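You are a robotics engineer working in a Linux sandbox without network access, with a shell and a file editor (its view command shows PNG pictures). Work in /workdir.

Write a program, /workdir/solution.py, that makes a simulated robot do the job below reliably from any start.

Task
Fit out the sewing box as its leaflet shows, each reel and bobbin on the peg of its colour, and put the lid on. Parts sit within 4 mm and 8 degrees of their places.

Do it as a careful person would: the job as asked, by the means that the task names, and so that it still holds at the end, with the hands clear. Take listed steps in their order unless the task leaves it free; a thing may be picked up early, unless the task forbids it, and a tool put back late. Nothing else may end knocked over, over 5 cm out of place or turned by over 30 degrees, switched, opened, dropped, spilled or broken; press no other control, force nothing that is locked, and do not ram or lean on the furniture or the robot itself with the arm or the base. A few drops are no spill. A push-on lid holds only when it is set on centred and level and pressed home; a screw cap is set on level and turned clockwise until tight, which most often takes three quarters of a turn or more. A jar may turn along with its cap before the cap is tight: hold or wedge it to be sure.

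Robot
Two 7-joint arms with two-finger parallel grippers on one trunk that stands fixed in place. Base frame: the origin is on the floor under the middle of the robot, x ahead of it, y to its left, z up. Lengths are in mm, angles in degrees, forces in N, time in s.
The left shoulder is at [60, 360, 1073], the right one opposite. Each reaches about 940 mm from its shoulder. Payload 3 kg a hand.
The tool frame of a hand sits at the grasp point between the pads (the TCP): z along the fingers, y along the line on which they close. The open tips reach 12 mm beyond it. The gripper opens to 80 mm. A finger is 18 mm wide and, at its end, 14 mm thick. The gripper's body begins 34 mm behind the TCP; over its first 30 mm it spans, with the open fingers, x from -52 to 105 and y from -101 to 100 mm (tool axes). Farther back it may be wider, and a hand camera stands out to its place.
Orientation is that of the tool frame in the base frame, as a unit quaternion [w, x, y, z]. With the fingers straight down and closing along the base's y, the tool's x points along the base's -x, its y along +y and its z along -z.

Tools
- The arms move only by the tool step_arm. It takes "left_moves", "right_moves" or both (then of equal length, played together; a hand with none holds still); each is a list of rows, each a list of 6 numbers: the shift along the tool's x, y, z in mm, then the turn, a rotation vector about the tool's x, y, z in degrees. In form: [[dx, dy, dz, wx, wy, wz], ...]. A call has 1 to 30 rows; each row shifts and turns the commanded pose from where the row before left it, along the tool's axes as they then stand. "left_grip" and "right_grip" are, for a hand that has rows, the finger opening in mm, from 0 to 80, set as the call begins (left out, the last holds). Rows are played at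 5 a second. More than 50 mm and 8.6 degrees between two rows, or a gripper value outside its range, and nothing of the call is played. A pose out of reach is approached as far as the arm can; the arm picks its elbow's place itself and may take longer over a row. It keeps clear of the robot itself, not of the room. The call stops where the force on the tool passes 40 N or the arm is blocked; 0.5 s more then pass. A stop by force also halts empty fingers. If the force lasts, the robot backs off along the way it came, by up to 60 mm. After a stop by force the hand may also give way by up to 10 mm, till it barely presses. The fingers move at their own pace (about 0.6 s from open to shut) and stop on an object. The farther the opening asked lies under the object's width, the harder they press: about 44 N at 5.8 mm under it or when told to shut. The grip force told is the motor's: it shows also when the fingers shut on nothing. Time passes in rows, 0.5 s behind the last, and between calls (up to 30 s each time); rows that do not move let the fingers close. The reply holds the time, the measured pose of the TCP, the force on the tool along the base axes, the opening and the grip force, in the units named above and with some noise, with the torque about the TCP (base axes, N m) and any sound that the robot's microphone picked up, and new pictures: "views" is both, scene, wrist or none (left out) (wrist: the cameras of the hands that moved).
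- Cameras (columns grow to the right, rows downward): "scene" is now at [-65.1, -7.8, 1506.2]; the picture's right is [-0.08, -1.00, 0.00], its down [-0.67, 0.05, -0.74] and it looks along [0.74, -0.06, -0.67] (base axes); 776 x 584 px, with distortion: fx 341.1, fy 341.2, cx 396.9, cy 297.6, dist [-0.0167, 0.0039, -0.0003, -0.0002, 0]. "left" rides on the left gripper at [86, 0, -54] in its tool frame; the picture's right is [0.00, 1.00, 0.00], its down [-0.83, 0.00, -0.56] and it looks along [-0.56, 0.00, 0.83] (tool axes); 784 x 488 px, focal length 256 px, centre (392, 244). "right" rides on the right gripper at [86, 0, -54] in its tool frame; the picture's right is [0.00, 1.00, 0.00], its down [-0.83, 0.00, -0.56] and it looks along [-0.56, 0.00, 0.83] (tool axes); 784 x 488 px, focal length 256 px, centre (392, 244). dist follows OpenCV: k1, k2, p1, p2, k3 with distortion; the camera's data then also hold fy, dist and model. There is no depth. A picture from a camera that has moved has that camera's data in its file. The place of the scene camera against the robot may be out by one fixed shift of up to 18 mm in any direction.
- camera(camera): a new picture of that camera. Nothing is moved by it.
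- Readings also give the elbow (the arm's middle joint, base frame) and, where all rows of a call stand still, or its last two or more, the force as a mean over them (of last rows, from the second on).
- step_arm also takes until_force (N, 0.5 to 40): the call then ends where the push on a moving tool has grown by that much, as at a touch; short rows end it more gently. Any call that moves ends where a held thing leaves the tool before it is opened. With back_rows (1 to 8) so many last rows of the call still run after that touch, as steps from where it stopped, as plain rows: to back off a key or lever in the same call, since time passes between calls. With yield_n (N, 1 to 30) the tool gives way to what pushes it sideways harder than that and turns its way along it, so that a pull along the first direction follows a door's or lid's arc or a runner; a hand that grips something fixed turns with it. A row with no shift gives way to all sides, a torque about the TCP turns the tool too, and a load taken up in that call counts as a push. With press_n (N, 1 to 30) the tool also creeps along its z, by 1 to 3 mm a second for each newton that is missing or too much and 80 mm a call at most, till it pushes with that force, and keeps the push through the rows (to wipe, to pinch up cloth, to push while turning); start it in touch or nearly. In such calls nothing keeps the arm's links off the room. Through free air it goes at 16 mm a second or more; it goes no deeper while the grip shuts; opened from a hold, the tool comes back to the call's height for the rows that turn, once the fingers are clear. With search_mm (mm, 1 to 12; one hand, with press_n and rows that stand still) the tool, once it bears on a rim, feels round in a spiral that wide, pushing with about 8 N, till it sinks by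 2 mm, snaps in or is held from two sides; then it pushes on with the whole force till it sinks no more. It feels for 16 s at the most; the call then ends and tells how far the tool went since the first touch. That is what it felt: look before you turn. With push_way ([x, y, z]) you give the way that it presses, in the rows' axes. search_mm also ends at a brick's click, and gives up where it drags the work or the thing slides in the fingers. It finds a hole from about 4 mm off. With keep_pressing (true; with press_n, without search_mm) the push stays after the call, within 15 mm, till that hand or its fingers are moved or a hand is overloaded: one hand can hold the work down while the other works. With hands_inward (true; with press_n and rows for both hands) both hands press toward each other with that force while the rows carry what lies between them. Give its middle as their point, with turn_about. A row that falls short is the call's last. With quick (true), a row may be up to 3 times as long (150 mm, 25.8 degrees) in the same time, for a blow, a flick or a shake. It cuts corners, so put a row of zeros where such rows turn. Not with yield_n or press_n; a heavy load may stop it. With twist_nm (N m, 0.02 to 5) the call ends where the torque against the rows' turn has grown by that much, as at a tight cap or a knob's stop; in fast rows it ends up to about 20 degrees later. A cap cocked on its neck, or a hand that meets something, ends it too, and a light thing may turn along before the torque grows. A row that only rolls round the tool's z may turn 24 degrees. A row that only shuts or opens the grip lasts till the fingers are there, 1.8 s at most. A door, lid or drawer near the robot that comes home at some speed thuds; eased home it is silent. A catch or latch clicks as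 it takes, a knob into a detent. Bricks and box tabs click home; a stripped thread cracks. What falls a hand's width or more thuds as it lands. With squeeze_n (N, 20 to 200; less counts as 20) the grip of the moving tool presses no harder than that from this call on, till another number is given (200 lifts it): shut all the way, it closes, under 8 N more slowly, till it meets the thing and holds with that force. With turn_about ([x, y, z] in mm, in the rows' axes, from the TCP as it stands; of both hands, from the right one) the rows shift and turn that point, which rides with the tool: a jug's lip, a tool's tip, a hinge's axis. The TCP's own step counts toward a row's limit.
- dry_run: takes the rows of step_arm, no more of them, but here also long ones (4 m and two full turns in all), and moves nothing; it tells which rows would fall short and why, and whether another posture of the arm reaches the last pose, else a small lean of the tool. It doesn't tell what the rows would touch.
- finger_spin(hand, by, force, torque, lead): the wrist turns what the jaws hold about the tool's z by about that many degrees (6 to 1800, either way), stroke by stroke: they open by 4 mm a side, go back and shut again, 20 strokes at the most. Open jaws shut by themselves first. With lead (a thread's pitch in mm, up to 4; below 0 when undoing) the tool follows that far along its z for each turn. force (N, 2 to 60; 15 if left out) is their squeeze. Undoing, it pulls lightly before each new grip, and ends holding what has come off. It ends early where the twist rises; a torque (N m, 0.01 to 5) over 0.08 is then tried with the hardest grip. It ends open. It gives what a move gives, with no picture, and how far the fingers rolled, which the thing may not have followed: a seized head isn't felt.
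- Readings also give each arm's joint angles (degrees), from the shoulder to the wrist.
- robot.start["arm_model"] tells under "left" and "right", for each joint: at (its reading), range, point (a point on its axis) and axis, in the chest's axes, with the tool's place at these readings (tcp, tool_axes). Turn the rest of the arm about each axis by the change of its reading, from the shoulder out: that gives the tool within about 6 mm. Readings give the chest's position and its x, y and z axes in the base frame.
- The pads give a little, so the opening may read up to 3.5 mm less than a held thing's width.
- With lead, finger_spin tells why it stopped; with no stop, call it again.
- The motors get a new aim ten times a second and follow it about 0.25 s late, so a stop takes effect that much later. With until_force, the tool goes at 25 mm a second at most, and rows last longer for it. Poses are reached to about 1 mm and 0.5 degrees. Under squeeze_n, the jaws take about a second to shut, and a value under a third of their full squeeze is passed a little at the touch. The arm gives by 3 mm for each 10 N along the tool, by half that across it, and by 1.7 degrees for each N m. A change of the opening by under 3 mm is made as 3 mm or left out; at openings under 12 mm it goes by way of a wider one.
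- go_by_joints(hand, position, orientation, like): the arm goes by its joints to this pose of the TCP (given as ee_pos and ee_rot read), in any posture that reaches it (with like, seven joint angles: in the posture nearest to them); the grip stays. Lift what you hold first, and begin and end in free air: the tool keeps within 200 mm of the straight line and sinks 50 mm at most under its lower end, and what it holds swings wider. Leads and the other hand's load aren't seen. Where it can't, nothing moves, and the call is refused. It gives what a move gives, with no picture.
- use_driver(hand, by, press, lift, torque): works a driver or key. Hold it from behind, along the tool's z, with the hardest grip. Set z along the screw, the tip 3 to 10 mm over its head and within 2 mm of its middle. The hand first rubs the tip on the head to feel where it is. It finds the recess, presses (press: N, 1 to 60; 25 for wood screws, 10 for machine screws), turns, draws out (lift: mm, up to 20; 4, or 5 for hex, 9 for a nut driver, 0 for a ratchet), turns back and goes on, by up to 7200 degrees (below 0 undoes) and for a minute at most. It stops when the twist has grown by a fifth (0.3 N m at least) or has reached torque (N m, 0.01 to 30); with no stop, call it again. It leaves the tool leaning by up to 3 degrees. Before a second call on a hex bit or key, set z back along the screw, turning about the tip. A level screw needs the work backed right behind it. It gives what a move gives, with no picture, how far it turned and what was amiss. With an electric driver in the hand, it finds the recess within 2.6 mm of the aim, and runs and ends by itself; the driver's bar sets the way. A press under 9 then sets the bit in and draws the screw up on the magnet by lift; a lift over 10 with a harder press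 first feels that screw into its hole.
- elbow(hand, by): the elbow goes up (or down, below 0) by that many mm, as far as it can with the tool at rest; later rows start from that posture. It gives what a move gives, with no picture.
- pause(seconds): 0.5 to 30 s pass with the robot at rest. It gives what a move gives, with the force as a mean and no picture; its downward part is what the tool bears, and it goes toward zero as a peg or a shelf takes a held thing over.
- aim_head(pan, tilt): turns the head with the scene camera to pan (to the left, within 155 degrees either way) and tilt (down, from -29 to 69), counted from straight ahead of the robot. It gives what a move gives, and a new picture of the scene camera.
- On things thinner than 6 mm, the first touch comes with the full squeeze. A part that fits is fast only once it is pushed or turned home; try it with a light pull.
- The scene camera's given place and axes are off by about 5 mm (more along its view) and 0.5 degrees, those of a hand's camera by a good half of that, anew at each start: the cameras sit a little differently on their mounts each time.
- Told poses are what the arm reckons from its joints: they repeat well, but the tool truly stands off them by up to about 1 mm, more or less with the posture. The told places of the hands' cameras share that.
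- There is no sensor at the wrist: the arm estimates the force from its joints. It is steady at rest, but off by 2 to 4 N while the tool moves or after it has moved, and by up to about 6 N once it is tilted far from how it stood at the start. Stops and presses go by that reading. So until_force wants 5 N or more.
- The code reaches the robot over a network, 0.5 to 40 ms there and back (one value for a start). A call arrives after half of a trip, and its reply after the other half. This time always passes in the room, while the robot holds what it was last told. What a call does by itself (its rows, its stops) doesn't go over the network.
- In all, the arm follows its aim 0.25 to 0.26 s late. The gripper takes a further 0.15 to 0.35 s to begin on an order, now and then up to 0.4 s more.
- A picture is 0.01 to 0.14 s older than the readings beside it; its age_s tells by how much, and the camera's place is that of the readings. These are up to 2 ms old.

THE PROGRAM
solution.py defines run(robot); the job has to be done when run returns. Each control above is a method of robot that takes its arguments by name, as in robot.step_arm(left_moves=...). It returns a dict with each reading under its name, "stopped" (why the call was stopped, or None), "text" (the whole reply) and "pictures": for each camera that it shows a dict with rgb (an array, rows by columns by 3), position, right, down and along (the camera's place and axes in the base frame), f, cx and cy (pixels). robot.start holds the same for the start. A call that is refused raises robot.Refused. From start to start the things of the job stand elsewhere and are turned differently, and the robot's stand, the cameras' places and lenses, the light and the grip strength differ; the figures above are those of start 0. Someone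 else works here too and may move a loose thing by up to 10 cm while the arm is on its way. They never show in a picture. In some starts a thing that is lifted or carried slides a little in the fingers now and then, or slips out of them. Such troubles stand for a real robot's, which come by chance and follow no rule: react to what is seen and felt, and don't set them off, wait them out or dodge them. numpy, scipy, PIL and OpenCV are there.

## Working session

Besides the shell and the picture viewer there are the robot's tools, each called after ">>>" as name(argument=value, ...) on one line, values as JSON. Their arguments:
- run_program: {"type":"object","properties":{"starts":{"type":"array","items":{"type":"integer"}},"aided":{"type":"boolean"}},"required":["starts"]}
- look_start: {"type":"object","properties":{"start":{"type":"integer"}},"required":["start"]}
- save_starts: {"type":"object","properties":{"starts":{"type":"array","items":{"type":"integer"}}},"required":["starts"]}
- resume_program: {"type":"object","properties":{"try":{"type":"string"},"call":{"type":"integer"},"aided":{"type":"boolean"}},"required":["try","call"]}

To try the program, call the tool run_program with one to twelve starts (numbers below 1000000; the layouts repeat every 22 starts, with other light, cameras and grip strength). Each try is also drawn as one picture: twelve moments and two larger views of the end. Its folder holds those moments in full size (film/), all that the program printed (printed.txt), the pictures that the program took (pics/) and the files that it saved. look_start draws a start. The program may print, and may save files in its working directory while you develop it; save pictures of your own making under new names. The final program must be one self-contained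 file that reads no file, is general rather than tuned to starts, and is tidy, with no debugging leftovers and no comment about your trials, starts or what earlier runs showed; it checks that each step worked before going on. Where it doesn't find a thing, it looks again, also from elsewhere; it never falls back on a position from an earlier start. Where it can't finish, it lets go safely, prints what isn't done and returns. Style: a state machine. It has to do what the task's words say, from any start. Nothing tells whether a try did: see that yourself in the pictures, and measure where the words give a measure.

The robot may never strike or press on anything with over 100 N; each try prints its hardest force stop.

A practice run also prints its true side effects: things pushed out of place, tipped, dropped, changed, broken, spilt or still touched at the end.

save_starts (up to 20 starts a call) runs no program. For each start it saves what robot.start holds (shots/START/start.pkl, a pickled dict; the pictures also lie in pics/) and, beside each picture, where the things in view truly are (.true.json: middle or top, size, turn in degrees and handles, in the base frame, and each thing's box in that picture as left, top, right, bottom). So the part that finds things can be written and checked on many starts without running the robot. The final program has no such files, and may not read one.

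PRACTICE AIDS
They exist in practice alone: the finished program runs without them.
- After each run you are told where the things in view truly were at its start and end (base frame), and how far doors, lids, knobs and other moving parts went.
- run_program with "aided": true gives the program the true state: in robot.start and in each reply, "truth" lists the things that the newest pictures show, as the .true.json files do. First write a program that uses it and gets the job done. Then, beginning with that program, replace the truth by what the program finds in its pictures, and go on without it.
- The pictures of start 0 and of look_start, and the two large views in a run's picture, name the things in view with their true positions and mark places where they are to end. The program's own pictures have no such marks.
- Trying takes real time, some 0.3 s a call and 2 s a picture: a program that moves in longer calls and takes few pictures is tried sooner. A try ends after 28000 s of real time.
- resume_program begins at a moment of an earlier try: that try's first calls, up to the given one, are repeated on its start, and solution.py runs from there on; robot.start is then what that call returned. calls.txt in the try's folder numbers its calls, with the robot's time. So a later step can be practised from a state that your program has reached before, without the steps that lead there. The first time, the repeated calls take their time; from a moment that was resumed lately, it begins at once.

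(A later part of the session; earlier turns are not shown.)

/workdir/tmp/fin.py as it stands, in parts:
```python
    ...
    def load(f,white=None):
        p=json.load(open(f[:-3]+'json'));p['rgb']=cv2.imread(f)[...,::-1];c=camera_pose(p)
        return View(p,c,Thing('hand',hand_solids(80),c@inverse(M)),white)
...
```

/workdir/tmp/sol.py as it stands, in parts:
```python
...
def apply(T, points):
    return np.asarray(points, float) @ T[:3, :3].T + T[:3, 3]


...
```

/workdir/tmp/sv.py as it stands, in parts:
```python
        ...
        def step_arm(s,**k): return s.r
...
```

```bash
cd /workdir; sed -n 1,130p src/p6_planning.py; ls runs | tail; ls runs/035_start99; sed -n 60,140p runs/035_start99/calls.txt | cut -c1-220
```

```text
# ---------------------------------------------------------------- choosing grips

ANYHOW, ALONG = range(0, 360, 10), (90, -90)
PADS = tuple(itertools.product((0, -3.5, 3.5, -6.5, 6.5), (0,), (0, 5, 9)))
TIPS = tuple(itertools.product((0, -6, 6), (0, -9, 9), (0,)))


@dataclasses.dataclass
class Grip:
    """Ways to hold a part."""
    width: float                # between the fingers
    heights: tuple              # over the part's foot of the spot that they close on, the best first
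    symmetry: int = 10          # the least turn that leaves the part as it was
    headings: tuple = (0,)      # of the hand on the part
    offsets: tuple = (0,)       # of the spot along the part
    tilts: tuple = range(-45, 31, 5)
    pads: tuple = ((0, 0, 0),)  # where in the tool frame the spot may lie
    frame: np.ndarray = None    # the frame that all this is told in, if it is not the part's own

    def holds(self):
        """The tool poses in the part's frame, and what each costs."""
        spots = list(itertools.product(self.offsets, self.heights, self.headings))
        holds = (np.array([pose(0, *spot) for spot in spots])[:, None, None]
                 @ np.array([tool_pose((0, 0, 0), 0, tilt) for tilt in self.tilts])[:, None]
                 @ inverse([pose(*pad) for pad in self.pads])).reshape(-1, 4, 4)
        costs = np.add.outer([0.08 * abs(y) + 0.3 * abs(z - self.heights[0]) for y, z, _ in spots],
                             np.tile(np.abs(self.pads) @ (0.5, 0.3, 0.3), len(self.tilts)))
        return holds if self.frame is None else self.frame @ holds, costs.ravel()

    def twins(self, T):
        return np.array([T @ pose(yaw=yaw) for yaw in range(0, 360, self.symmetry)])


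@dataclasses.dataclass
class Step:
    """A step of the leaflet: where the part belongs and how it gets there."""
    receiver: str
    seat: np.ndarray            # the part's pose on the receiver
    entry: float                # how far over its seat the part meets the receiver
    fall: float                 # how far over its seat it may be let go
    grip: Grip
    lead: tuple = ()            # the way in, as shifts and turns from the seat in the receiver's axes
    loose: bool = False         # nothing holds it in its place
    soft: bool = False
    press: float = 0.0          # the force that sends it home


def leaflet():
    """The steps in their order. A close fit is led in with one end low and clear, then drawn up to that wall."""
    depth = LIP_TOP - FLOOR
    divider_lead = ((2, 0, 30), (2, 0, 24), (-0.7, 0, 24), (-0.7, 0, 7))
    rack_lead = ((-3, 2.5, 33, 1.5), (-3, 2.5, 26.5, 1.5), (0.6, -1.2, 26.5, 1.5), (0.6, -1.2, 20, 1.5), (0, 0, 16))
    lid_lead = ((3.5, 3.5, 11, -1, 1.7), (3.5, 3.5, 5.7, -1, 1.7), (-1.5, -1.5, 5.7, -1, 1.7), (-1, -1, 2))
    steps = {'long divider': Step('box', pose(CROSS_X, 0, FLOOR), depth, 0,
                                  Grip(5, (22, 25), 180, ALONG, range(-90, 91, 15)))}
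    for name, y in (('first short divider', GROOVE_Y), ('second short divider', -GROOVE_Y)):
        steps[name] = Step('box', pose(-19.7, y, FLOOR, 90), depth, 0,
                           Grip(5, (22, 25), 360, ALONG, range(-20, 21, 10)), divider_lead)
    steps['rack'] = Step('box', pose(RACK_X, 0, FLOOR), depth, 0, Grip(16, (53, 57), 360, ANYHOW), rack_lead)
    for colour, y in PEGS.items():
        steps[colour + ' reel'] = Step('rack', pose(0, y, BOARD), 52, 28, Grip(24, (28, 32, 36)))
    for colour, y in PEGS.items():
        steps[colour + ' bobbin'] = Step('rack', pose(0, y, BOARD + 36), 16, 7.5, Grip(19.5, (14, 15.5, 17)))
    steps['needle case'] = Step('rack', pose(0, -POST_Y, BOARD - SOCKET), SOCKET, 3.5, Grip(16, (42, 47, 52)))
    steps['thimble'] = Step('rack', pose(0, POST_Y, 28), 13, 9, Grip(18, (15, 17, 19)))
    steps['pincushion'] = Step('box', pose(-26.5, 77, FLOOR), depth, 20, Grip(53, (28, 31)), loose=True, soft=True)
    steps['tape measure'] = Step('box', pose(-26.5, 0, FLOOR), depth, 20, Grip(52, (24, 21), 360, ANYHOW), loose=True)
    steps['button tin'] = Step('box', pose(-26.5, -77, FLOOR), depth, 20, Grip(54, (29, 26)), loose=True)
    steps['lid'] = Step('box', pose(0, 0, WALL_TOP), 5, 0, Grip(23, (71, 74), 360, ANYHOW), lid_lead, press=20)
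    return steps


def edge_grip(divider, turn, headings, offsets):
    """The ways to take a divider that is turned over by this angle by its edges."""
    lying = divider.at(divider.rest(turn, 0))
    width, _, height = np.ptp(lying.corners(), axis=0)
    return Grip(width, np.linspace(13.7, max(height + 4, 15.7), 3), 360, headings, offsets, frame=inverse(lying.pose))


def fingertips(part):
    """The ways to set the fingertips on top of a part, to drag it along."""
    top = pose(*part.place[:2], part.corners()[:, 2].max())
    return Grip(0, (16, 19), 360, ANYHOW, pads=TIPS, frame=inverse(part.pose) @ top)


def grips(part, step):
    """The usual grip for a part that stands, then those that suit it however it lies."""
    if part.upright:
        yield step.grip
    if part.name in SLOTS:
        turn = np.degrees(np.arctan2(-part.pose[2, 0], part.pose[2, 2]))
        yield edge_grip(part, turn, ALONG, np.linspace(-0.42, 0.42, 15) * part.size[1])
    elif part.round:
        heights = sorted(np.arange(3, part.size[2] - 2, 6), key=lambda z: abs(z - part.size[2] / 2))
        yield Grip(step.grip.width, heights, tilts=ANYHOW, pads=PADS)
    else:
        yield dataclasses.replace(step.grip, tilts=ANYHOW, pads=PADS)
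    if part.round and not step.soft:
        yield Grip(part.size[2], (0,), 360, (0, 180), tilts=ANYHOW, pads=PADS, frame=screw([*part.centre, 90, 0, 0]))


MAP = tuple(int(cells * CELL) for cells in CELLS)
MARGINS = {2: 9.0, 4: 2.5, 7: 0.0}      # room around the hand, and what it costs to have no more
DRAGS = (4, 8, 12, 16, 20, 28, 40, 60, 80, 100)
SLACKS = (10, 5)                        # how much wider than a part the fingers open


@functools.cache
def hand_skin(opening):
    """Points on the hand in the tool frame, its body taken a little larger than it is."""
    points = np.vstack([solid.skin(4.0) for solid in hand_solids(opening)[:-1]])
    points[points[:, 2] < -30, 2] += 3
    return thinned(points, 3.0)


def shadow(corners, low, shape):
    """Which cells of a patch of the map, beginning at the low cell, lie under the hull of the corners."""
    outline = cv2.convexHull(np.rint((corners[:, :2] - CORNER - low)[:, ::-1] * 16).astype(np.int32))
    return cv2.fillConvexPoly(np.zeros(np.maximum(shape, 1), np.uint8), outline, 1, shift=4)[:shape[0], :shape[1]] > 0


def ground_map(corners, table):
    """A map, in cells of 1 mm, of the height that the hand keeps to: the table among the job's things, higher
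    around them, where other things may lie, and a steep bank behind them, where the leaflet stands."""
    outside = (~shadow(corners, 0, MAP)).astype(np.uint8)
    bank = 2.5 * (cv2.distanceTransform(outside, cv2.DIST_L2, 5) - 32)
    behind = np.minimum.accumulate(outside, axis=0) == 0
    behind[:int(np.percentile(corners[:, 0], 90) - CORNER[0])] = False
034_start93
034_start94
034_start95
035_start96
035_start97
035_start98
035_start99
036_start99
037_start99
038_start99
calls.txt
film
film.png
pics
printed.txt
solution.py
60 130.0 s step_arm
61 130.7 s step_arm
62 132.8 s step_arm
63 133.6 s step_arm
64 134.7 s step_arm
65 137.7 s step_arm
66 139.8 s step_arm
67 141.9 s step_arm
68 143.8 s step_arm
69 145.5 s step_arm
70 146.2 s step_arm
71 149.9 s step_arm
72 150.6 s step_arm
73 154.1 s step_arm
74 154.8 s step_arm
75 155.8 s step_arm
76 157.4 s step_arm
77 159.3 s step_arm
78 160.0 s step_arm
79 161.6 s step_arm
80 162.8 s step_arm
81 168.5 s step_arm
82 169.5 s step_arm
83 170.2 s step_arm
84 172.3 s step_arm
85 173.1 s step_arm
86 174.2 s step_arm
87 179.3 s step_arm
88 180.7 s step_arm
89 182.6 s step_arm
90 184.5 s step_arm
91 185.7 s step_arm
92 186.4 s step_arm
93 190.4 s step_arm
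94 191.2 s step_arm
95 194.6 s step_arm
96 195.4 s step_arm
97 196.4 s step_arm
98 197.9 s step_arm
99 200.0 s step_arm
100 200.8 s step_arm
101 202.3 s step_arm
102 203.5 s step_arm
103 210.1 s step_arm
104 214.2 s step_arm
105 215.1 s step_arm
106 215.8 s step_arm
107 218.0 s step_arm
108 218.7 s step_arm
109 219.9 s step_arm
110 224.7 s step_arm
111 226.8 s step_arm
112 228.8 s step_arm
113 229.5 s step_arm
114 232.3 s step_arm
115 233.0 s step_arm
116 234.9 s step_arm
117 238.0 s step_arm
118 239.5 s step_arm
119 241.6 s step_arm
120 242.3 s step_arm
121 245.1 s step_arm
122 245.8 s step_arm
123 247.1 s step_arm
124 250.2 s step_arm
125 251.7 s step_arm
126 253.7 s step_arm
127 254.5 s step_arm
128 256.8 s step_arm
129 257.5 s step_arm
130 259.0 s step_arm
131 264.1 s step_arm
132 265.3 s step_arm
133 267.5 s step_arm
134 269.4 s step_arm
135 270.5 s step_arm
136 277.2 s step_arm
137 278.1 s step_arm
138 278.9 s step_arm
139 281.0 s step_arm
140 281.7 s step_arm
```

```bash
cd /workdir; cat > solution.py <<'EOF'
def show(r):
    print(r['t'], r['left_ee_pos'], r['left_opening'], r['right_ee_pos'], r['right_opening'], (r.get('stopped') or '')[:20], *[f"| {t['name'][:8]} {t['centre']} {t['yaw']} {t.get('tilt')}" for t in r.get('truth', []) if 'divider' in t['name'] or t['name'].endswith('box')])
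def run(robot):
    show(robot.start)
    show(robot.camera(camera='scene'))
EOF
ls runs/035_start99/pics | sed -n 1,60p | tr '\n' ' '; cat tmp/sheet.py
```

```text
000_left.json 000_left.png 000_right.json 000_right.png 000_scene.json 000_scene.png 007_left.json 007_left.png 010_left.json 010_left.png 012_left.json 012_left.png 015_left.json 015_left.png 020_right.json 020_right.png 023_right.json 023_right.png 025_right.json 025_right.png 028_right.json 028_right.png 031_right.json 031_right.png 037_right.json 037_right.png 043_left.json 043_left.png 045_left.json 045_left.png 050_left.json 050_left.png 058_left.json 058_left.png 060_left.json 060_left.png 068_left.json 068_left.png 070_left.json 070_left.png 078_left.json 078_left.png 080_left.json 080_left.png 089_left.json 089_left.png 091_left.json 091_left.png 094_left.json 094_left.png 098_left.json 098_left.png 1002_right.json 1002_right.png 1004_right.json 1004_right.png 1009_right.json 1009_right.png 1011_right.json 1011_right.png import sys,glob,os,cv2,json,numpy as np
d=glob.glob(f'/workdir/runs/{sys.argv[1]}_start{sys.argv[2]}')[0];a,b=map(int,sys.argv[3:5]);st=int(sys.argv[5]) if len(sys.argv)>5 else 1
fs=sorted((f for f in glob.glob(d+'/pics/*.png') if 'scene' not in f),key=lambda f:int(os.path.basename(f).split('_')[0]))
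fs=[f for f in fs if a<=int(os.path.basename(f).split('_')[0])<=b][::st][:24];ims=[]
for f in fs:
    im=cv2.resize(cv2.imread(f),(392,244),interpolation=cv2.INTER_AREA);p=json.load(open(f[:-3]+'json'))['position']
    cv2.putText(im,os.path.basename(f)[:-4]+' '+' '.join(f'{x:.0f}' for x in p),(3,14),0,.5,(255,0,255),1);ims.append(im)
ims+=[np.zeros_like(ims[0])]*(-len(ims)%4)
cv2.imwrite('a.png',np.vstack([np.hstack(ims[k:k+4]) for k in range(0,len(ims),4)]));print(len(fs),fs[-1])
```

```bash
cd /workdir/tmp; python sheet.py 035 99 43 133
```

```text
21 /workdir/runs/035_start99/pics/133_left.png
```

View /workdir/tmp/a.png

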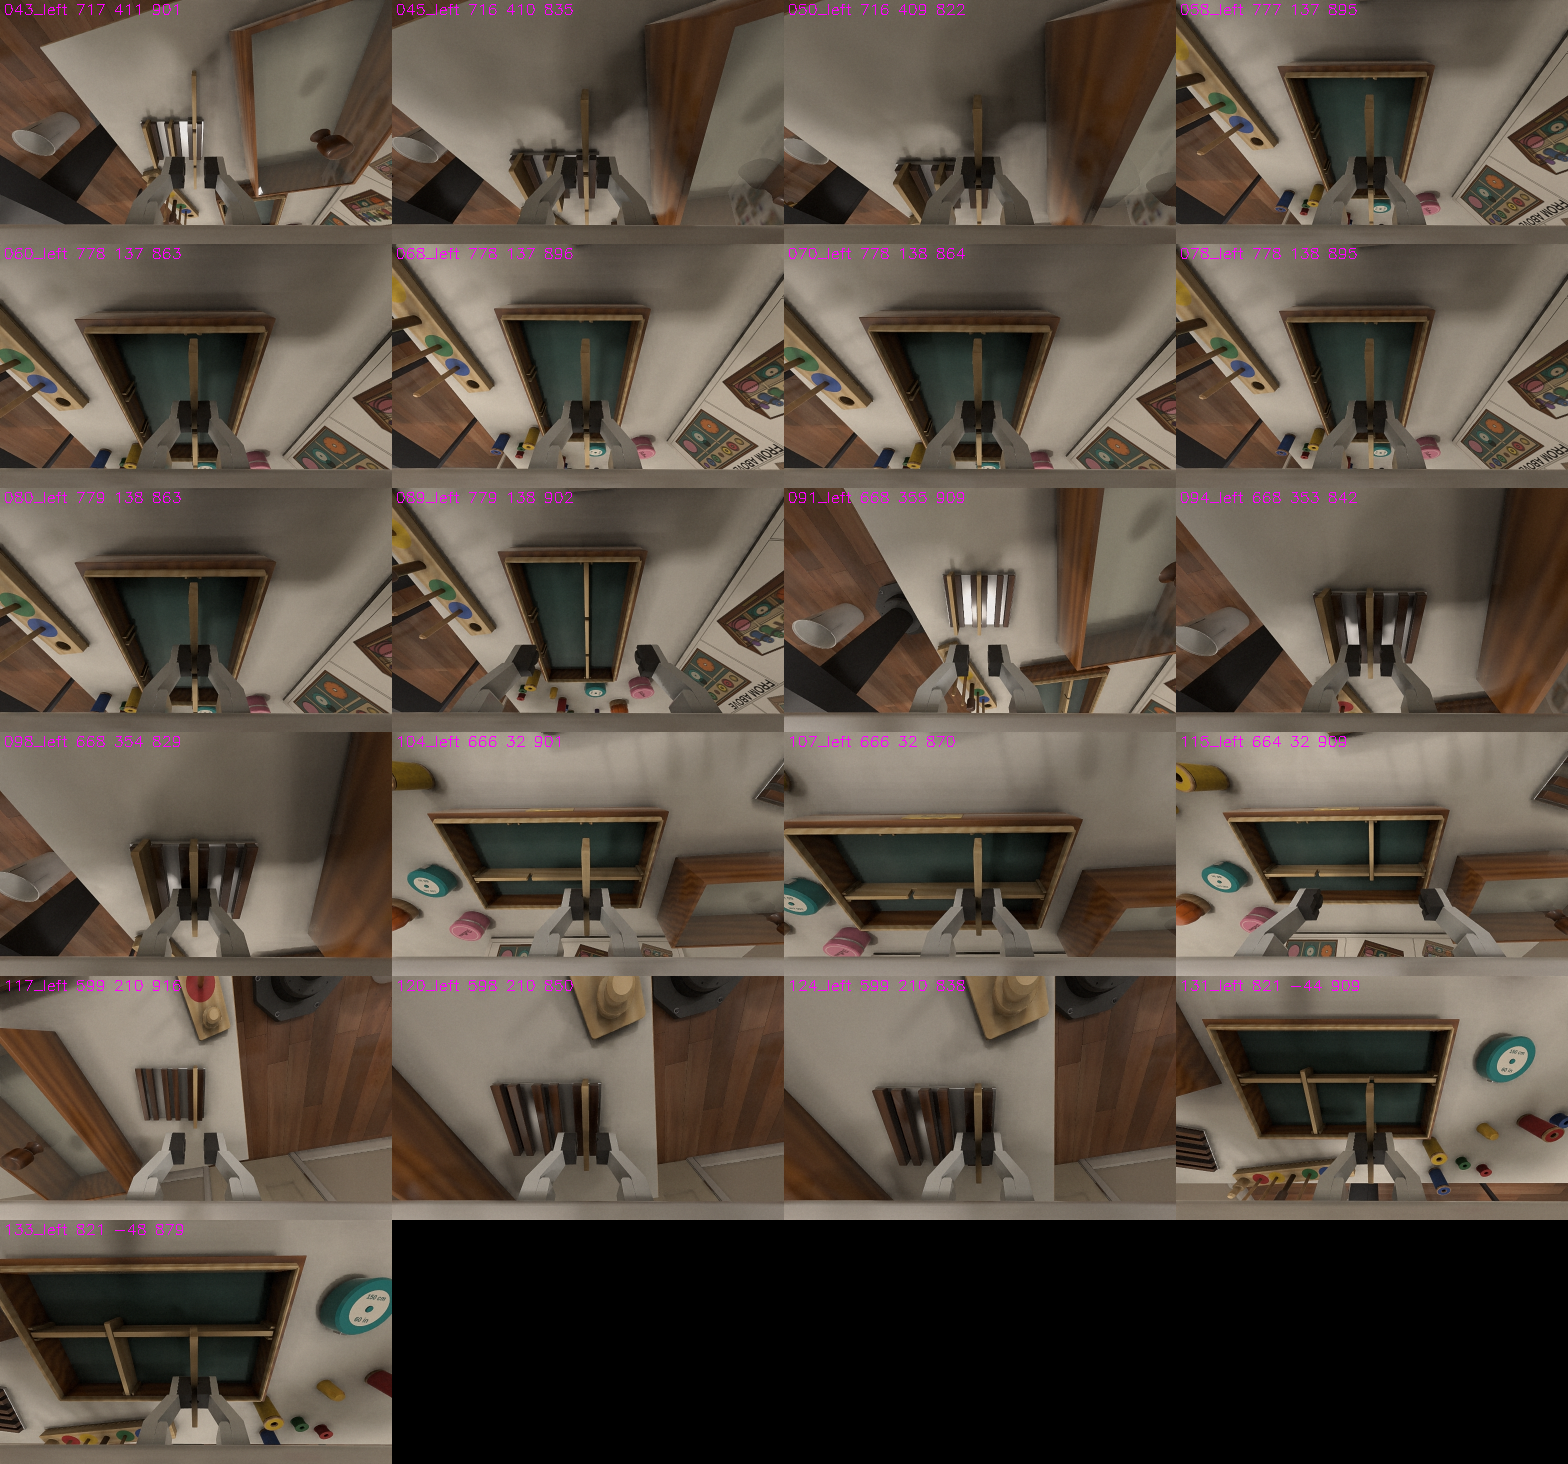

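>>> resume_program(try="035_start99", call=92, aided=true)

```text
start 99: the program crashed; ended at 186 s after 1 calls; force stops 0; side effects: none; picture: runs/039_start99/film.png
truly, at the start (base frame, mm): long divider middle [681.0, 267.0, 755.0], turned -103.0 degrees; short divider middle [615.0, 283.0, 755.0], turned -103.0 degrees; short divider middle [648.0, 275.0, 755.0], turned -103.0 degrees; peg rack middle [638.0, 23.0, 773.0], turned -83.0 degrees; cotton reel middle [703.0, -289.0, 758.0], turned 110.0 degrees; plastic bobbin middle [594.0, -259.0, 746.0], turned 105.0 degrees; cotton reel middle [659.0, -146.0, 758.0], turned 92.0 degrees; plastic bobbin middle [729.0, -429.0, 746.0], turned 79.0 degrees; cotton reel middle [719.0, -384.0, 758.0], turned 117.0 degrees; plastic bobbin middle [613.0, -214.0, 746.0], turned 124.0 degrees; cotton reel middle [583.0, -170.0, 758.0], turned 93.0 degrees; plastic bobbin middle [706.0, -338.0, 746.0], turned 54.0 degrees; brass thimble middle [689.0, -228.0, 751.0], turned 66.0 degrees; needle case middle [807.0, -371.0, 768.0], turned 57.0 degrees; felt pincushion middle [869.0, -320.0, 758.0], turned -78.0 degrees; round tape measure middle [797.0, -207.0, 750.0], turned -98.0 degrees
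truly, at the end (base frame, mm): long divider middle [777.0, -8.0, 759.0], turned -90.0 degrees; short divider middle [616.0, 283.0, 755.0], turned -103.0 degrees; short divider middle [745.0, 31.0, 759.0], turned 0.0 degrees; peg rack middle [591.0, 99.0, 773.0], turned -82.0 degrees; cotton reel middle [703.0, -289.0, 758.0], turned 110.0 degrees; plastic bobbin middle [594.0, -259.0, 746.0], turned 105.0 degrees; cotton reel middle [659.0, -146.0, 758.0], turned 92.0 degrees; plastic bobbin middle [729.0, -429.0, 746.0], turned 79.0 degrees; cotton reel middle [719.0, -384.0, 758.0], turned 117.0 degrees; plastic bobbin middle [613.0, -214.0, 746.0], turned 124.0 degrees; cotton reel middle [583.0, -170.0, 758.0], turned 93.0 degrees; plastic bobbin middle [706.0, -338.0, 746.0], turned 54.0 degrees; brass thimble middle [689.0, -228.0, 751.0], turned 66.0 degrees; needle case middle [807.0, -371.0, 768.0], turned 57.0 degrees; felt pincushion middle [869.0, -320.0, 758.0], turned -78.0 degrees; round tape measure middle [797.0, -207.0, 750.0], turned -98.0 degrees
186.4 [744.8, 30.3, 847.8] 79.8 [650.0, -430.7, 1019.9] 79.8  | long div [777.0, -8.0, 759.0] -90.0 0 | short di [616.0, 283.0, 755.0] -103.0 0 | short di [745.0, 31.0, 759.0] 0.0 0
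Traceback (most recent call last):
  File "solution.py", line 5, in run
    show(robot.camera(camera='scene'))
    ~~~~^^^^^^^^^^^^^^^^^^^^^^^^^^^^^^
  File "solution.py", line 2, in show
    print(r['t'], r['left_ee_pos'], r['left_opening'], r['right_ee_pos'], r['right_opening'], (r.get('stopped') or '')[:20], *[f"| {t['name'][:8]} {t['centre']} {t['yaw']} {t.get('tilt')}" for t in r.get('truth', []) if 'divider' in t['name'] or t['name'].endswith('box')])
          ~^^^^^
KeyError: 't'
```

```bash
cd /workdir; cat > solution.py <<'EOF'
import numpy as np
from scipy.spatial.transform import Rotation
def show(r):
    print(r['t'], r['left_ee_pos'], r['left_ee_rot'], 'F', r['left_contact_force'], r['left_torque'], r['left_opening'], (r.get('stopped') or '')[:20], *[f"| {t['centre']} {t['yaw']} {t.get('tilt')}" for t in r.get('truth', []) if 'divider' in t['name']])
def run(robot):
    show(robot.start)
    r = robot.step_arm(left_moves=[[0] * 6] * 2, views='wrist'); show(r)
    for way in [(0, 0, 3)] * 7:
        d = Rotation.from_quat(np.roll(r['left_ee_rot'], -1)).inv().apply(way)
        r = robot.step_arm(left_moves=[[*d, 0, 0, 0], [0] * 6], views='wrist'); show(r)
EOF
```

```text
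(no output)
```

>>> resume_program(try="035_start99", call=110, aided=true)

```text
start 99: the program ran to its end; ended at 232 s after 8 calls; force stops 0; side effects: sb short0 is still touched; picture: runs/040_start99/film.png
truly, at the start (base frame, mm): long divider middle [681.0, 267.0, 755.0], turned -103.0 degrees; short divider middle [615.0, 283.0, 755.0], turned -103.0 degrees; short divider middle [648.0, 275.0, 755.0], turned -103.0 degrees; peg rack middle [638.0, 23.0, 773.0], turned -83.0 degrees; cotton reel middle [703.0, -289.0, 758.0], turned 110.0 degrees; plastic bobbin middle [594.0, -259.0, 746.0], turned 105.0 degrees; cotton reel middle [659.0, -146.0, 758.0], turned 92.0 degrees; plastic bobbin middle [729.0, -429.0, 746.0], turned 79.0 degrees; cotton reel middle [719.0, -384.0, 758.0], turned 117.0 degrees; plastic bobbin middle [613.0, -214.0, 746.0], turned 124.0 degrees; cotton reel middle [583.0, -170.0, 758.0], turned 93.0 degrees; plastic bobbin middle [706.0, -338.0, 746.0], turned 54.0 degrees; brass thimble middle [689.0, -228.0, 751.0], turned 66.0 degrees; needle case middle [807.0, -371.0, 768.0], turned 57.0 degrees; felt pincushion middle [869.0, -320.0, 758.0], turned -78.0 degrees; round tape measure middle [797.0, -207.0, 750.0], turned -98.0 degrees
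truly, at the end (base frame, mm): long divider middle [776.0, -9.0, 759.0], turned -91.0 degrees; short divider middle [744.0, -49.0, 797.0], turned 0.0 degrees; short divider middle [744.0, 30.0, 759.0], turned -1.0 degrees; peg rack middle [591.0, 99.0, 773.0], turned -82.0 degrees; cotton reel middle [703.0, -289.0, 758.0], turned 110.0 degrees; plastic bobbin middle [594.0, -259.0, 746.0], turned 105.0 degrees; cotton reel middle [659.0, -146.0, 758.0], turned 92.0 degrees; plastic bobbin middle [729.0, -429.0, 746.0], turned 79.0 degrees; cotton reel middle [719.0, -384.0, 758.0], turned 117.0 degrees; plastic bobbin middle [613.0, -214.0, 746.0], turned 124.0 degrees; cotton reel middle [583.0, -170.0, 758.0], turned 93.0 degrees; plastic bobbin middle [706.0, -338.0, 746.0], turned 54.0 degrees; brass thimble middle [689.0, -228.0, 751.0], turned 66.0 degrees; needle case middle [807.0, -371.0, 768.0], turned 57.0 degrees; felt pincushion middle [869.0, -320.0, 758.0], turned -78.0 degrees; round tape measure middle [797.0, -207.0, 750.0], turned -98.0 degrees
224.7 [745.0, -49.4, 789.7] [0.002, 0.996, 0.002, 0.087] F [1.3, 0.2, 1.3] [0.1, 0.03, 0.28] 4.5 stopped in row 21 (l | [777.0, -8.0, 759.0] -90.0 0 | [745.0, -49.0, 776.0] 0.0 6 | [744.0, 31.0, 759.0] 0.0 0
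225.6 [744.3, -49.3, 789.8] [0.002, 0.996, 0.002, 0.088] F [0.8, -0.2, 1.7] [0.08, -0.09, 0.24] 4.5  | [776.0, -8.0, 759.0] -90.0 0 | [744.0, -49.0, 776.0] 0.0 6 | [744.0, 31.0, 759.0] -1.0 0
226.5 [744.6, -49.7, 792.5] [0.003, 0.996, 0.002, 0.087] F [-1.0, -0.5, 1.1] [0.12, 0.02, 0.25] 4.5  | [776.0, -8.0, 761.0] -90.0 2 | [744.0, -49.0, 779.0] 0.0 6 | [744.0, 31.0, 760.0] -1.0 1
227.5 [744.3, -49.5, 795.7] [0.002, 0.996, 0.002, 0.087] F [-2.4, -0.3, 0.8] [0.07, -0.16, 0.13] 4.5  | [776.0, -8.0, 759.0] -90.0 0 | [744.0, -49.0, 782.0] 0.0 6 | [744.0, 30.0, 759.0] -1.0 0
228.4 [743.8, -49.3, 799.0] [0.002, 0.996, 0.002, 0.087] F [-1.8, 0.4, 0.0] [-0.04, -0.09, 0.16] 4.5  | [776.0, -9.0, 759.0] -91.0 0 | [744.0, -49.0, 785.0] 0.0 6 | [744.0, 30.0, 759.0] -1.0 0
229.3 [743.6, -49.1, 801.5] [0.002, 0.996, 0.002, 0.087] F [-0.5, 0.1, -0.1] [0.03, -0.08, 0.32] 4.5  | [776.0, -9.0, 759.0] -91.0 0 | [744.0, -49.0, 788.0] 0.0 6 | [744.0, 30.0, 759.0] -1.0 0
230.3 [743.9, -49.2, 804.5] [0.002, 0.996, 0.002, 0.087] F [-0.3, 0.8, 0.1] [-0.08, -0.07, 0.29] 4.5  | [776.0, -9.0, 759.0] -91.0 0 | [744.0, -49.0, 791.0] 0.0 6 | [744.0, 30.0, 759.0] -1.0 0
231.2 [743.8, -49.4, 808.1] [0.002, 0.996, 0.002, 0.087] F [-0.6, 0.9, -0.1] [0.02, -0.03, 0.21] 4.5  | [776.0, -9.0, 759.0] -91.0 0 | [744.0, -49.0, 794.0] 0.0 6 | [744.0, 30.0, 759.0] -1.0 0
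232.2 [743.6, -49.2, 810.9] [0.002, 0.996, 0.002, 0.087] F [-0.3, -0.2, 0.5] [0.15, 0.13, 0.35] 4.5  | [776.0, -9.0, 759.0] -91.0 0 | [744.0, -49.0, 797.0] 0.0 6 | [744.0, 30.0, 759.0] -1.0 0
```

```bash
cd /workdir/tmp; cat rp.py; cat build.sh; cat devtail.py | head -120; python - <<'EOF'
import cv2,numpy as np
d='/workdir/runs/035_start99/pics/'
a=[cv2.imread(d+f'{k}_left.png') for k in (120,124,131,133)]
a=[cv2.resize(i[100:488,200:600],None,fx=2,fy=2,interpolation=cv2.INTER_CUBIC) for i in a]
cv2.imwrite('a.png',np.vstack([np.hstack(a[:2]),np.hstack(a[2:])]))
EOF
```

```text
import sys,pickle,glob,time
sys.path.insert(0,'/workdir/tmp')
import soldev
from soldev import *
from dev import draw,sheet
def calls(d,rgb=True):
    f=open(d+'/calls.pkl','rb');C=[]
    while True:
        try: c=pickle.load(f)
        except EOFError: break
        C.append(c)
    return C
def unpack(r):
    r=dict(r);r['pictures']={k:{**p,'rgb':cv2.imdecode(p['rgb'],1)} for k,p in r['pictures'].items()};return r
class Done(Exception): pass
class Fake:
    replay=True
    class Refused(Exception): pass
    def __init__(s,d,stop=10**9):
        s.C=calls(d);s.start=unpack(s.C[0][2]);s.n=0;s.stop=stop
    def __getattr__(s,name):
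        def call(**kw):
            if s.n+1>=len(s.C) or s.n>=s.stop: raise Done
            s.n+=1;n,k,r=s.C[s.n]
            if n!=name or set(k)!=set(kw): print('DIVERGED at',s.n);raise Done
            soldev._logcall(s.n,name,kw,r)
            return unpack(r)
        return call
def rundir(k,s): return f'/workdir/runs/{k:03d}_start{s}'
def replay(d,stop=10**9,hook=None,verbose=False):
    soldev._LOG[0]=sys.stdout if verbose else None
    job=Job(Fake(d,stop))
    try: soldev._drive(job,hook)
    except Done: pass
    return job
V=soldev._VIEWS
#!/bin/bash
cd /workdir; cat src/p[0-9]_*.py > tmp/sol.py; cat tmp/sol.py tmp/devtail.py > tmp/soldev.py
[ "$1" = dev ] && sed "s/^_CFG = {}/_CFG = dict($2)/" tmp/soldev.py > solution.py
[ "$1" = final ] && cp tmp/sol.py solution.py
python -m py_compile tmp/soldev.py


# ================= development only
import pickle as _pk, time as _time, traceback as _tb, os as _os
np.set_printoptions(precision=2, suppress=True, linewidth=220)
_CFG = {}
_LOG = [None]
def log(*a):
    if _LOG[0]: print(*a, file=_LOG[0], flush=True)
def _six(T): return np.r_[T[:3, 3], rotation_of(T)]
_fit = fit
_QUIET = [0]
def fit(thing, views, others, freedoms, span=1.0, pivot=None):
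    b = thing.pose.copy(); s = _fit(thing, views, others, freedoms, span, pivot)
    if not _QUIET[0]:
        log('    fit', thing.name, [getattr(v, 'k', None) for v in views], 'sup %.2f' % s, 'at', thing.pose[:3, 3], 'd', thing.pose[:3, 3] - b[:3, 3], rotation_of(thing.pose @ inverse(b)))
    return s
_search = search
def search(thing, views, others, *a, **k):
    _QUIET[0] += 1; t0 = _time.process_time()
    try: r = _search(thing, views, others, *a, **k)
    finally: _QUIET[0] -= 1
    log('    search', thing.name, a[1:], None if r[1] is None else (r[1][:3, 3].round(1), round(yaw_of(r[1])), round(lean_of(r[1]))), '%.2f' % r[0], '%.0fs' % (_time.process_time() - t0))
    return r
_hunt = hunt
def hunt(thing, views, others, table):
    _QUIET[0] += 1; t0 = _time.process_time()
    try: r = _hunt(thing, views, others, table)
    finally: _QUIET[0] -= 1
    if not _QUIET[0]: log('    hunt', thing.name, len(views), thing.at(r[1]).place.round(1), round(yaw_of(r[1])), 'lean', round(lean_of(r[1])), '%.2f' % r[0], '%.0fs' % (_time.process_time() - t0))
    return r
_presence = presence
def presence(thing, views, others, rivals=()):
    p = _presence(thing, views, others, rivals)
    if not _QUIET[0] and p < 0.7: log('    presence', thing.name, '%.2f' % p)
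    return p
_fs = Job.follow_slide
def _fs2(self, view):
    h = self.hold.copy(); s0 = self.sight[0]; _QUIET[0] += 1
    try: _fs(self, view)
    finally: _QUIET[0] -= 1
    if not np.allclose(h, self.hold): log('    SLIDE', _six(h @ inverse(self.hold)), '%.2f > %.2f' % (s0, self.sight[0]))
Job.follow_slide = _fs2
_look = Arm.look
_VIEWS = {}
def _look2(self):
    v = _look(self); v.k = self.robot.n
    if getattr(self.robot, 'replay', False): _VIEWS[v.k] = v
    return v
Arm.look = _look2
class _Rec:
    def __init__(s, robot):
        s.r = robot; s.start = robot.start; s.Refused = robot.Refused; s.n = 0; s.armed = 0; s.watch = None; s.told = set(); s.dice = np.random.default_rng(int(robot.start['pictures']['scene']['rgb'].sum()) + _CFG.get('seed', 0)); s.f = open('calls.pkl', 'wb'); s.dump('start', {}, robot.start)
    def dump(s, name, kw, r):
        d = dict(r); d['pictures'] = {k: {**p, 'rgb': cv2.imencode('.png', p['rgb'])[1]} for k, p in r.get('pictures', {}).items()}
        _pk.dump((name, kw, d), s.f); s.f.flush()
    def __getattr__(s, name):
        def call(**kw):
            h = 'left' if 'left_moves' in kw else 'right'; rows = kw.get(h + '_moves', [])
            if s.armed and name == 'step_arm' and len(rows) >= 9 and 'until_force' not in kw:
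                k = int(s.dice.integers(2, len(rows) - 1)); w, s.armed = s.armed, 0
                s.r.step_arm(**{h + '_moves': rows[:k]})
                s.r.step_arm(**{h + '_moves': (rows[k:k + 1] + [STILL] * 2), h + '_grip': min(w + 8, 80)})
                r = dict(s.r.step_arm(**{h + '_moves': [STILL] * 5, h + '_grip': 0})); r['stopped'] = 'STAGED: the held thing left the tool'
            else: r = getattr(s.r, name)(**kw)
            s.n += 1; s.dump(name, kw, r); _logcall(s.n, name, kw, r)
            for t in r.get('truth', []) if s.watch else []:
                if s.watch in t['name'] and t.get('tilt') and str(t) not in s.told: s.told.add(str(t)); log('    TRUTH', t['name'], t['centre'], t['yaw'], 'tilt', t['tilt'])
            return r
        return call
def _logcall(n, name, kw, r):
    h = 'left' if 'left_moves' in kw else 'right'
    if 'right_ee_pos' not in r: log('  #%d' % n, name, r['text'][:200]); return
    o = {k: v for k, v in kw.items() if 'moves' not in k}
    extra = ' OUT_OF_REACH' if 'out of reach' in r['text'] else ''
    if 'search_mm' in kw or r.get('sound') or 'heard' in r['text']: extra += ' TEXT ' + r['text'][:260].replace('\n', '|')
    log('  #%d' % n, h[0], len(kw.get(h + '_moves', [])), o or '', 't%.0f' % r['t'], r[h + '_ee_pos'], 'F', r[h + '_contact_force'], 'o', r[h + '_opening'], ('STOP ' + r['stopped'][:60]) if r['stopped'] else '', extra)
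def _drive(job, hook=None):
    state = job.survey
    while state:
        log('STATE', state.__name__, job.part.name if job.part else '')
        if state.__name__ == 'approach':
            p = job.plan; log('    plan', p.arm.side, 'cost %.1f' % p.cost, 'fall %.1f' % p.fall, 'pick', np.array(angles_of(p.start @ p.hold)), '%.0f' % p.arm.stretch(p.start @ p.hold), 'place', np.array(angles_of(p.goal @ p.hold)), '%.0f' % p.arm.stretch(p.goal @ p.hold), 'hold', p.hold[:3, 3], 'open', p.opening, 'lean %.0f>%.0f>%.0f' % (lean_of(p.start), lean_of(p.goal), lean_of(p.rest)), 'roll %.2f %.2f' % ((p.start @ p.hold)[2, 1], (p.goal @ p.hold)[2, 1]), 'to', job.receiver.name if job.receiver else p.goal[:3, 3])
        if hook: hook(job, state.__name__)
        state = job.advance(state) if job.arms[0].robot.n < _CFG.get('stop', 9999) else None
    log('END', len(job.fitted), {k: v for k, v in job.tries.items() if v > 1})
_DROPPED = set()
def _stage(job, state):
    rec = job.arms[0].robot
    if state == 'choose' and _CFG.get('last') in job.fitted + list(_SKIPPED): job.steps = {k: v for k, v in job.steps.items() if k in job.fitted}
    if state == 'carry' and job.receiver and job.part.name not in _DROPPED and any(w in job.part.name for w in _CFG.get('drop', ())):
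        _DROPPED.add(job.part.name); rec.armed = job.plan.grip.width; rec.watch = job.part.name.split()[-1]
    if state == 'align': rec.armed = 0
    if state == 'choose' and _CFG.get('shove') in job.fitted and 'shove' not in _DROPPED and job.room_to_draw()[0] < 6:
        global DRAW_LIMIT
        _DROPPED.add('shove'); keep = [(t, t.pose.copy()) for t in job.assembly()]; DRAW_LIMIT = 120; job.draw_box(); DRAW_LIMIT = 42.0
        log('    STAGED shove', job.things['box'].pose[:3, 3] - keep[0][1][:3, 3])
        for t, p in keep: t.pose = p
        if rec.dice.random() < _CFG.get('blind', 0):
            def once(views): del job.find_box; return False
            job.find_box = once
    if state == 'insert' and job.receiver and job.step.loose and _CFG.get('off') and job.part.name not in _DROPPED:
        _DROPPED.add(job.part.name); d = rec.dice.uniform(-6, 6, 2); job.seat = pose(*d) @ job.seat @ pose(yaw=rec.dice.uniform(-25, 25)); log('    STAGED offset', d)
_SKIPPED = set()
_give_up = Job.give_up
def _give_up2(self, reason):
    name = self.next_step(); log('FAILED', name, reason)
    if not _CFG or name is None or self.extent is None or name in ('rack', 'long divider') or self.hold is not None or self.offered: return _give_up(self, reason)
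    gone = {name, name.replace('reel', 'bobbin')}; _SKIPPED.update(gone)
    self.steps = {k: v for k, v in self.steps.items() if k not in gone}
    return self.choose
Job.give_up = _give_up2
def run(robot):
    _LOG[0] = open('log.txt', 'w')
    try: _drive(Job(_Rec(robot)), _stage if _CFG else None)
    except Exception: log(_tb.format_exc()); print('CRASH', _tb.format_exc()[-300:])
```

View /workdir/tmp/a.png

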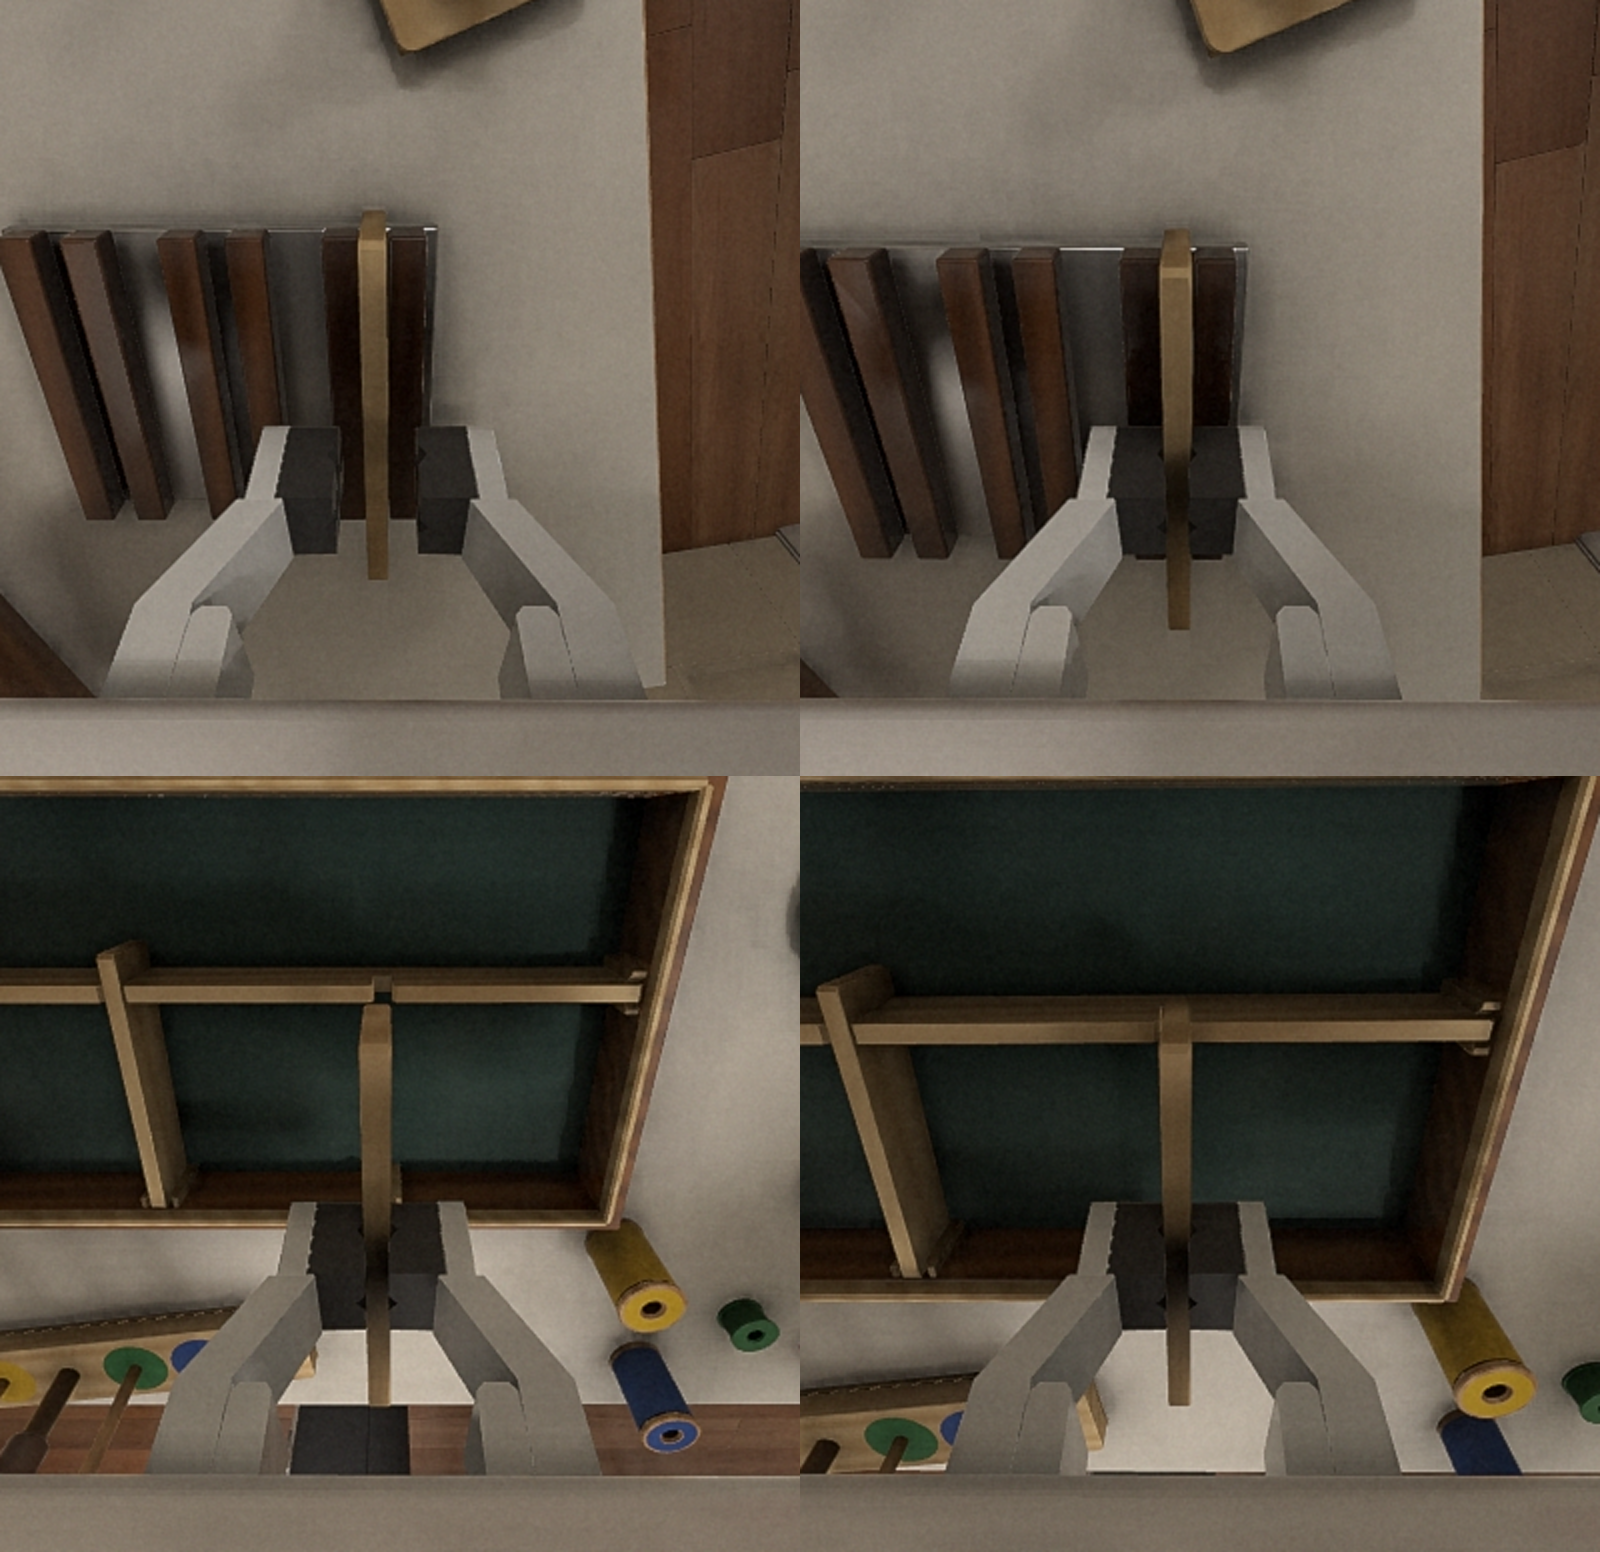

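```bash
cd /workdir; grep -n "STATE\|fit box\|fit second\|fit first\|fit long\|STOP\|plan " runs/036_start99/log.txt | sed -n 1,95p | cut -c1-200; for k in 104 107 115 131 133; do python -c "
import json;j=json.load(open('runs/035_start99/pics/${k}_left.json'));print($k,j['position'],j['right'],j['along'])"; done
```

```text
1:STATE survey 
27:    fit box [22, 12, 18, 8] sup 0.93 at [805.54  -9.51 740.78] d [-0.52  0.02  0.78] [ 0.    0.   -0.03]
48:STATE choose 
49:STATE draw_box 
55:    fit box [27] sup 0.79 at [804.75 -10.26 740.53] d [-0.79 -0.75 -0.25] [0.   0.   0.15]
61:    fit box [32] sup 0.79 at [761.39 -10.42 740.21] d [-1.04 -0.16 -0.32] [0.   0.   0.13]
62:STATE choose 
63:STATE approach long divider
64:    plan left cost 6.0 fall 0.0 pick [-103.21   -0.  ] 555 place [-89.72   0.  ] 703 hold [ 0. 45. 25.] open 15 lean 0>0>0 roll 0.00 0.00 to box
67:    fit long divider [34] sup 0.88 at [681.8  266.11 742.78] d [-0.65 -1.27  0.  ] [ 0.  0. -0.]
70:    fit long divider [34, 36] sup 0.89 at [681.66 266.21 743.52] d [-0.14  0.11  0.74] [ 0.    0.   -0.05]
72:STATE descend long divider
74:STATE grasp long divider
77:    fit long divider [40] sup 0.82 at [681.59 266.22 743.52] d [-0.04 -0.    0.  ] [ 0.    0.   -0.01]
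78:    fit long divider [40] sup 0.84 at [681.54 266.19 744.2 ] d [-0.05 -0.03  0.68] [-0.22  0.21  0.02]
79:STATE carry long divider
84:STATE align long divider
87:    fit box [46] sup 0.76 at [761.98  -9.82 740.75] d [0.59 0.6  0.38] [0.   0.   0.02]
90:    fit box [46, 48] sup 0.72 at [761.96  -9.77 740.9 ] d [-0.02  0.05  0.36] [ 0.    0.   -0.04]
91:STATE insert long divider
95:STATE release long divider
99:STATE check long divider
101:    fit box [55] sup 0.78 at [761.73  -9.4  740.92] d [-0.22  0.37  0.28] [0.   0.   0.02]
102:    fit long divider [55] sup 0.99 at [774.99  -9.25 749.61] d [-0.35  0.08  0.69] [ 0.05  0.   -0.02]
103:STATE accept long divider
104:STATE choose long divider
105:STATE approach first short divider
106:    plan left cost 1.5 fall 0.0 pick [-103.21   -5.  ] 516 place [ 0.28 -5.  ] 692 hold [ 0.  0. 25.] open 15 lean 0>0>0 roll 0.00 0.00 to box
109:    fit first short divider [57] sup 0.87 at [648.49 273.67 742.78] d [-0.86 -1.47  0.  ] [0.   0.   0.45]
112:    fit first short divider [57, 59] sup 0.90 at [648.02 273.83 742.78] d [-0.47  0.16 -0.  ] [ 0.    0.   -0.39]
114:STATE descend first short divider
116:STATE grasp first short divider
119:    fit first short divider [63] sup 0.79 at [647.58 273.97 742.78] d [-0.17  0.07  0.  ] [0.   0.   0.25]
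120:    fit first short divider [63] sup 0.85 at [647.66 273.93 743.82] d [ 0.08 -0.03  1.04] [-0.02 -0.16  0.04]
121:STATE carry first short divider
125:STATE align first short divider
128:    fit box [68] sup 0.85 at [761.66  -9.54 740.53] d [-0.08 -0.14 -0.22] [ 0.    0.   -0.08]
131:    fit box [68, 70] sup 0.84 at [761.39  -9.48 740.24] d [-0.27  0.06 -0.4 ] [0.   0.   0.02]
132:STATE insert first short divider
136:STATE release first short divider
140:STATE check first short divider
142:    fit box [77] sup 0.79 at [760.36  -9.15 740.63] d [-1.03  0.33  0.1 ] [0.   0.   0.43]
143:    fit first short divider [77] sup 0.96 at [740.16  29.46 748.88] d [-0.06  0.63  0.25] [ 1.16  0.07 -0.05]
144:STATE accept first short divider
145:STATE choose first short divider
146:STATE approach second short divider
147:    plan left cost 2.0 fall 0.0 pick [-103.21    5.  ] 486 place [0.65 5.  ] 698 hold [ 0.  0. 25.] open 15 lean 0>0>0 roll 0.00 0.00 to box
150:    fit second short divider [79] sup 0.93 at [614.96 282.17 742.78] d [-1.29 -0.75  0.  ] [0.   0.   0.19]
153:    fit second short divider [79, 81] sup 0.87 at [614.94 281.41 742.93] d [-0.02 -0.76  0.15] [0.   0.   0.03]
155:STATE descend second short divider
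157:STATE grasp second short divider
160:    fit second short divider [85] sup 0.88 at [615.2  281.36 742.93] d [-0.11  0.04 -0.  ] [0.  0.  0.2]
161:    fit second short divider [85] sup 0.92 at [615.13 281.08 743.35] d [-0.07 -0.29  0.42] [-0.82  0.27  0.05]
162:STATE carry second short divider
166:STATE align second short divider
169:    fit box [90] sup 0.84 at [760.24  -9.15 740.63] d [-0.12 -0.01  0.05] [0.  0.  0.1]
172:    fit box [90, 92] sup 0.85 at [759.99  -9.34 740.62] d [-0.25 -0.19 -0.01] [ 0.    0.   -0.03]
173:STATE insert second short divider
177:STATE release second short divider
181:STATE check second short divider
183:    fit box [99] sup 0.86 at [758.96  -9.57 740.49] d [-1.03 -0.23 -0.13] [ 0.    0.   -0.45]
184:    fit second short divider [99] sup 0.96 at [739.34 -47.97 748.82] d [-0.1  -0.11  0.33] [0.01 0.09 0.08]
185:STATE accept second short divider
186:STATE choose second short divider
187:STATE finish second short divider
104 [665.7, 31.6, 900.8] [0.0091, 0.9999, 0.0062] [0.4881, 0.001, -0.8728]
107 [665.6, 31.6, 869.7] [0.009, 0.9999, 0.0059] [0.4884, 0.0008, -0.8726]
115 [663.9, 32.1, 909.2] [0.0085, 1.0, -0.0042] [0.4905, -0.0078, -0.8714]
131 [820.8, -44.5, 909.2] [0.0036, -1.0, 0.0052] [-0.4106, -0.0063, -0.9118]
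133 [820.7, -48.3, 878.6] [-0.0045, -1.0, -0.0032] [-0.4101, 0.0047, -0.912]
```

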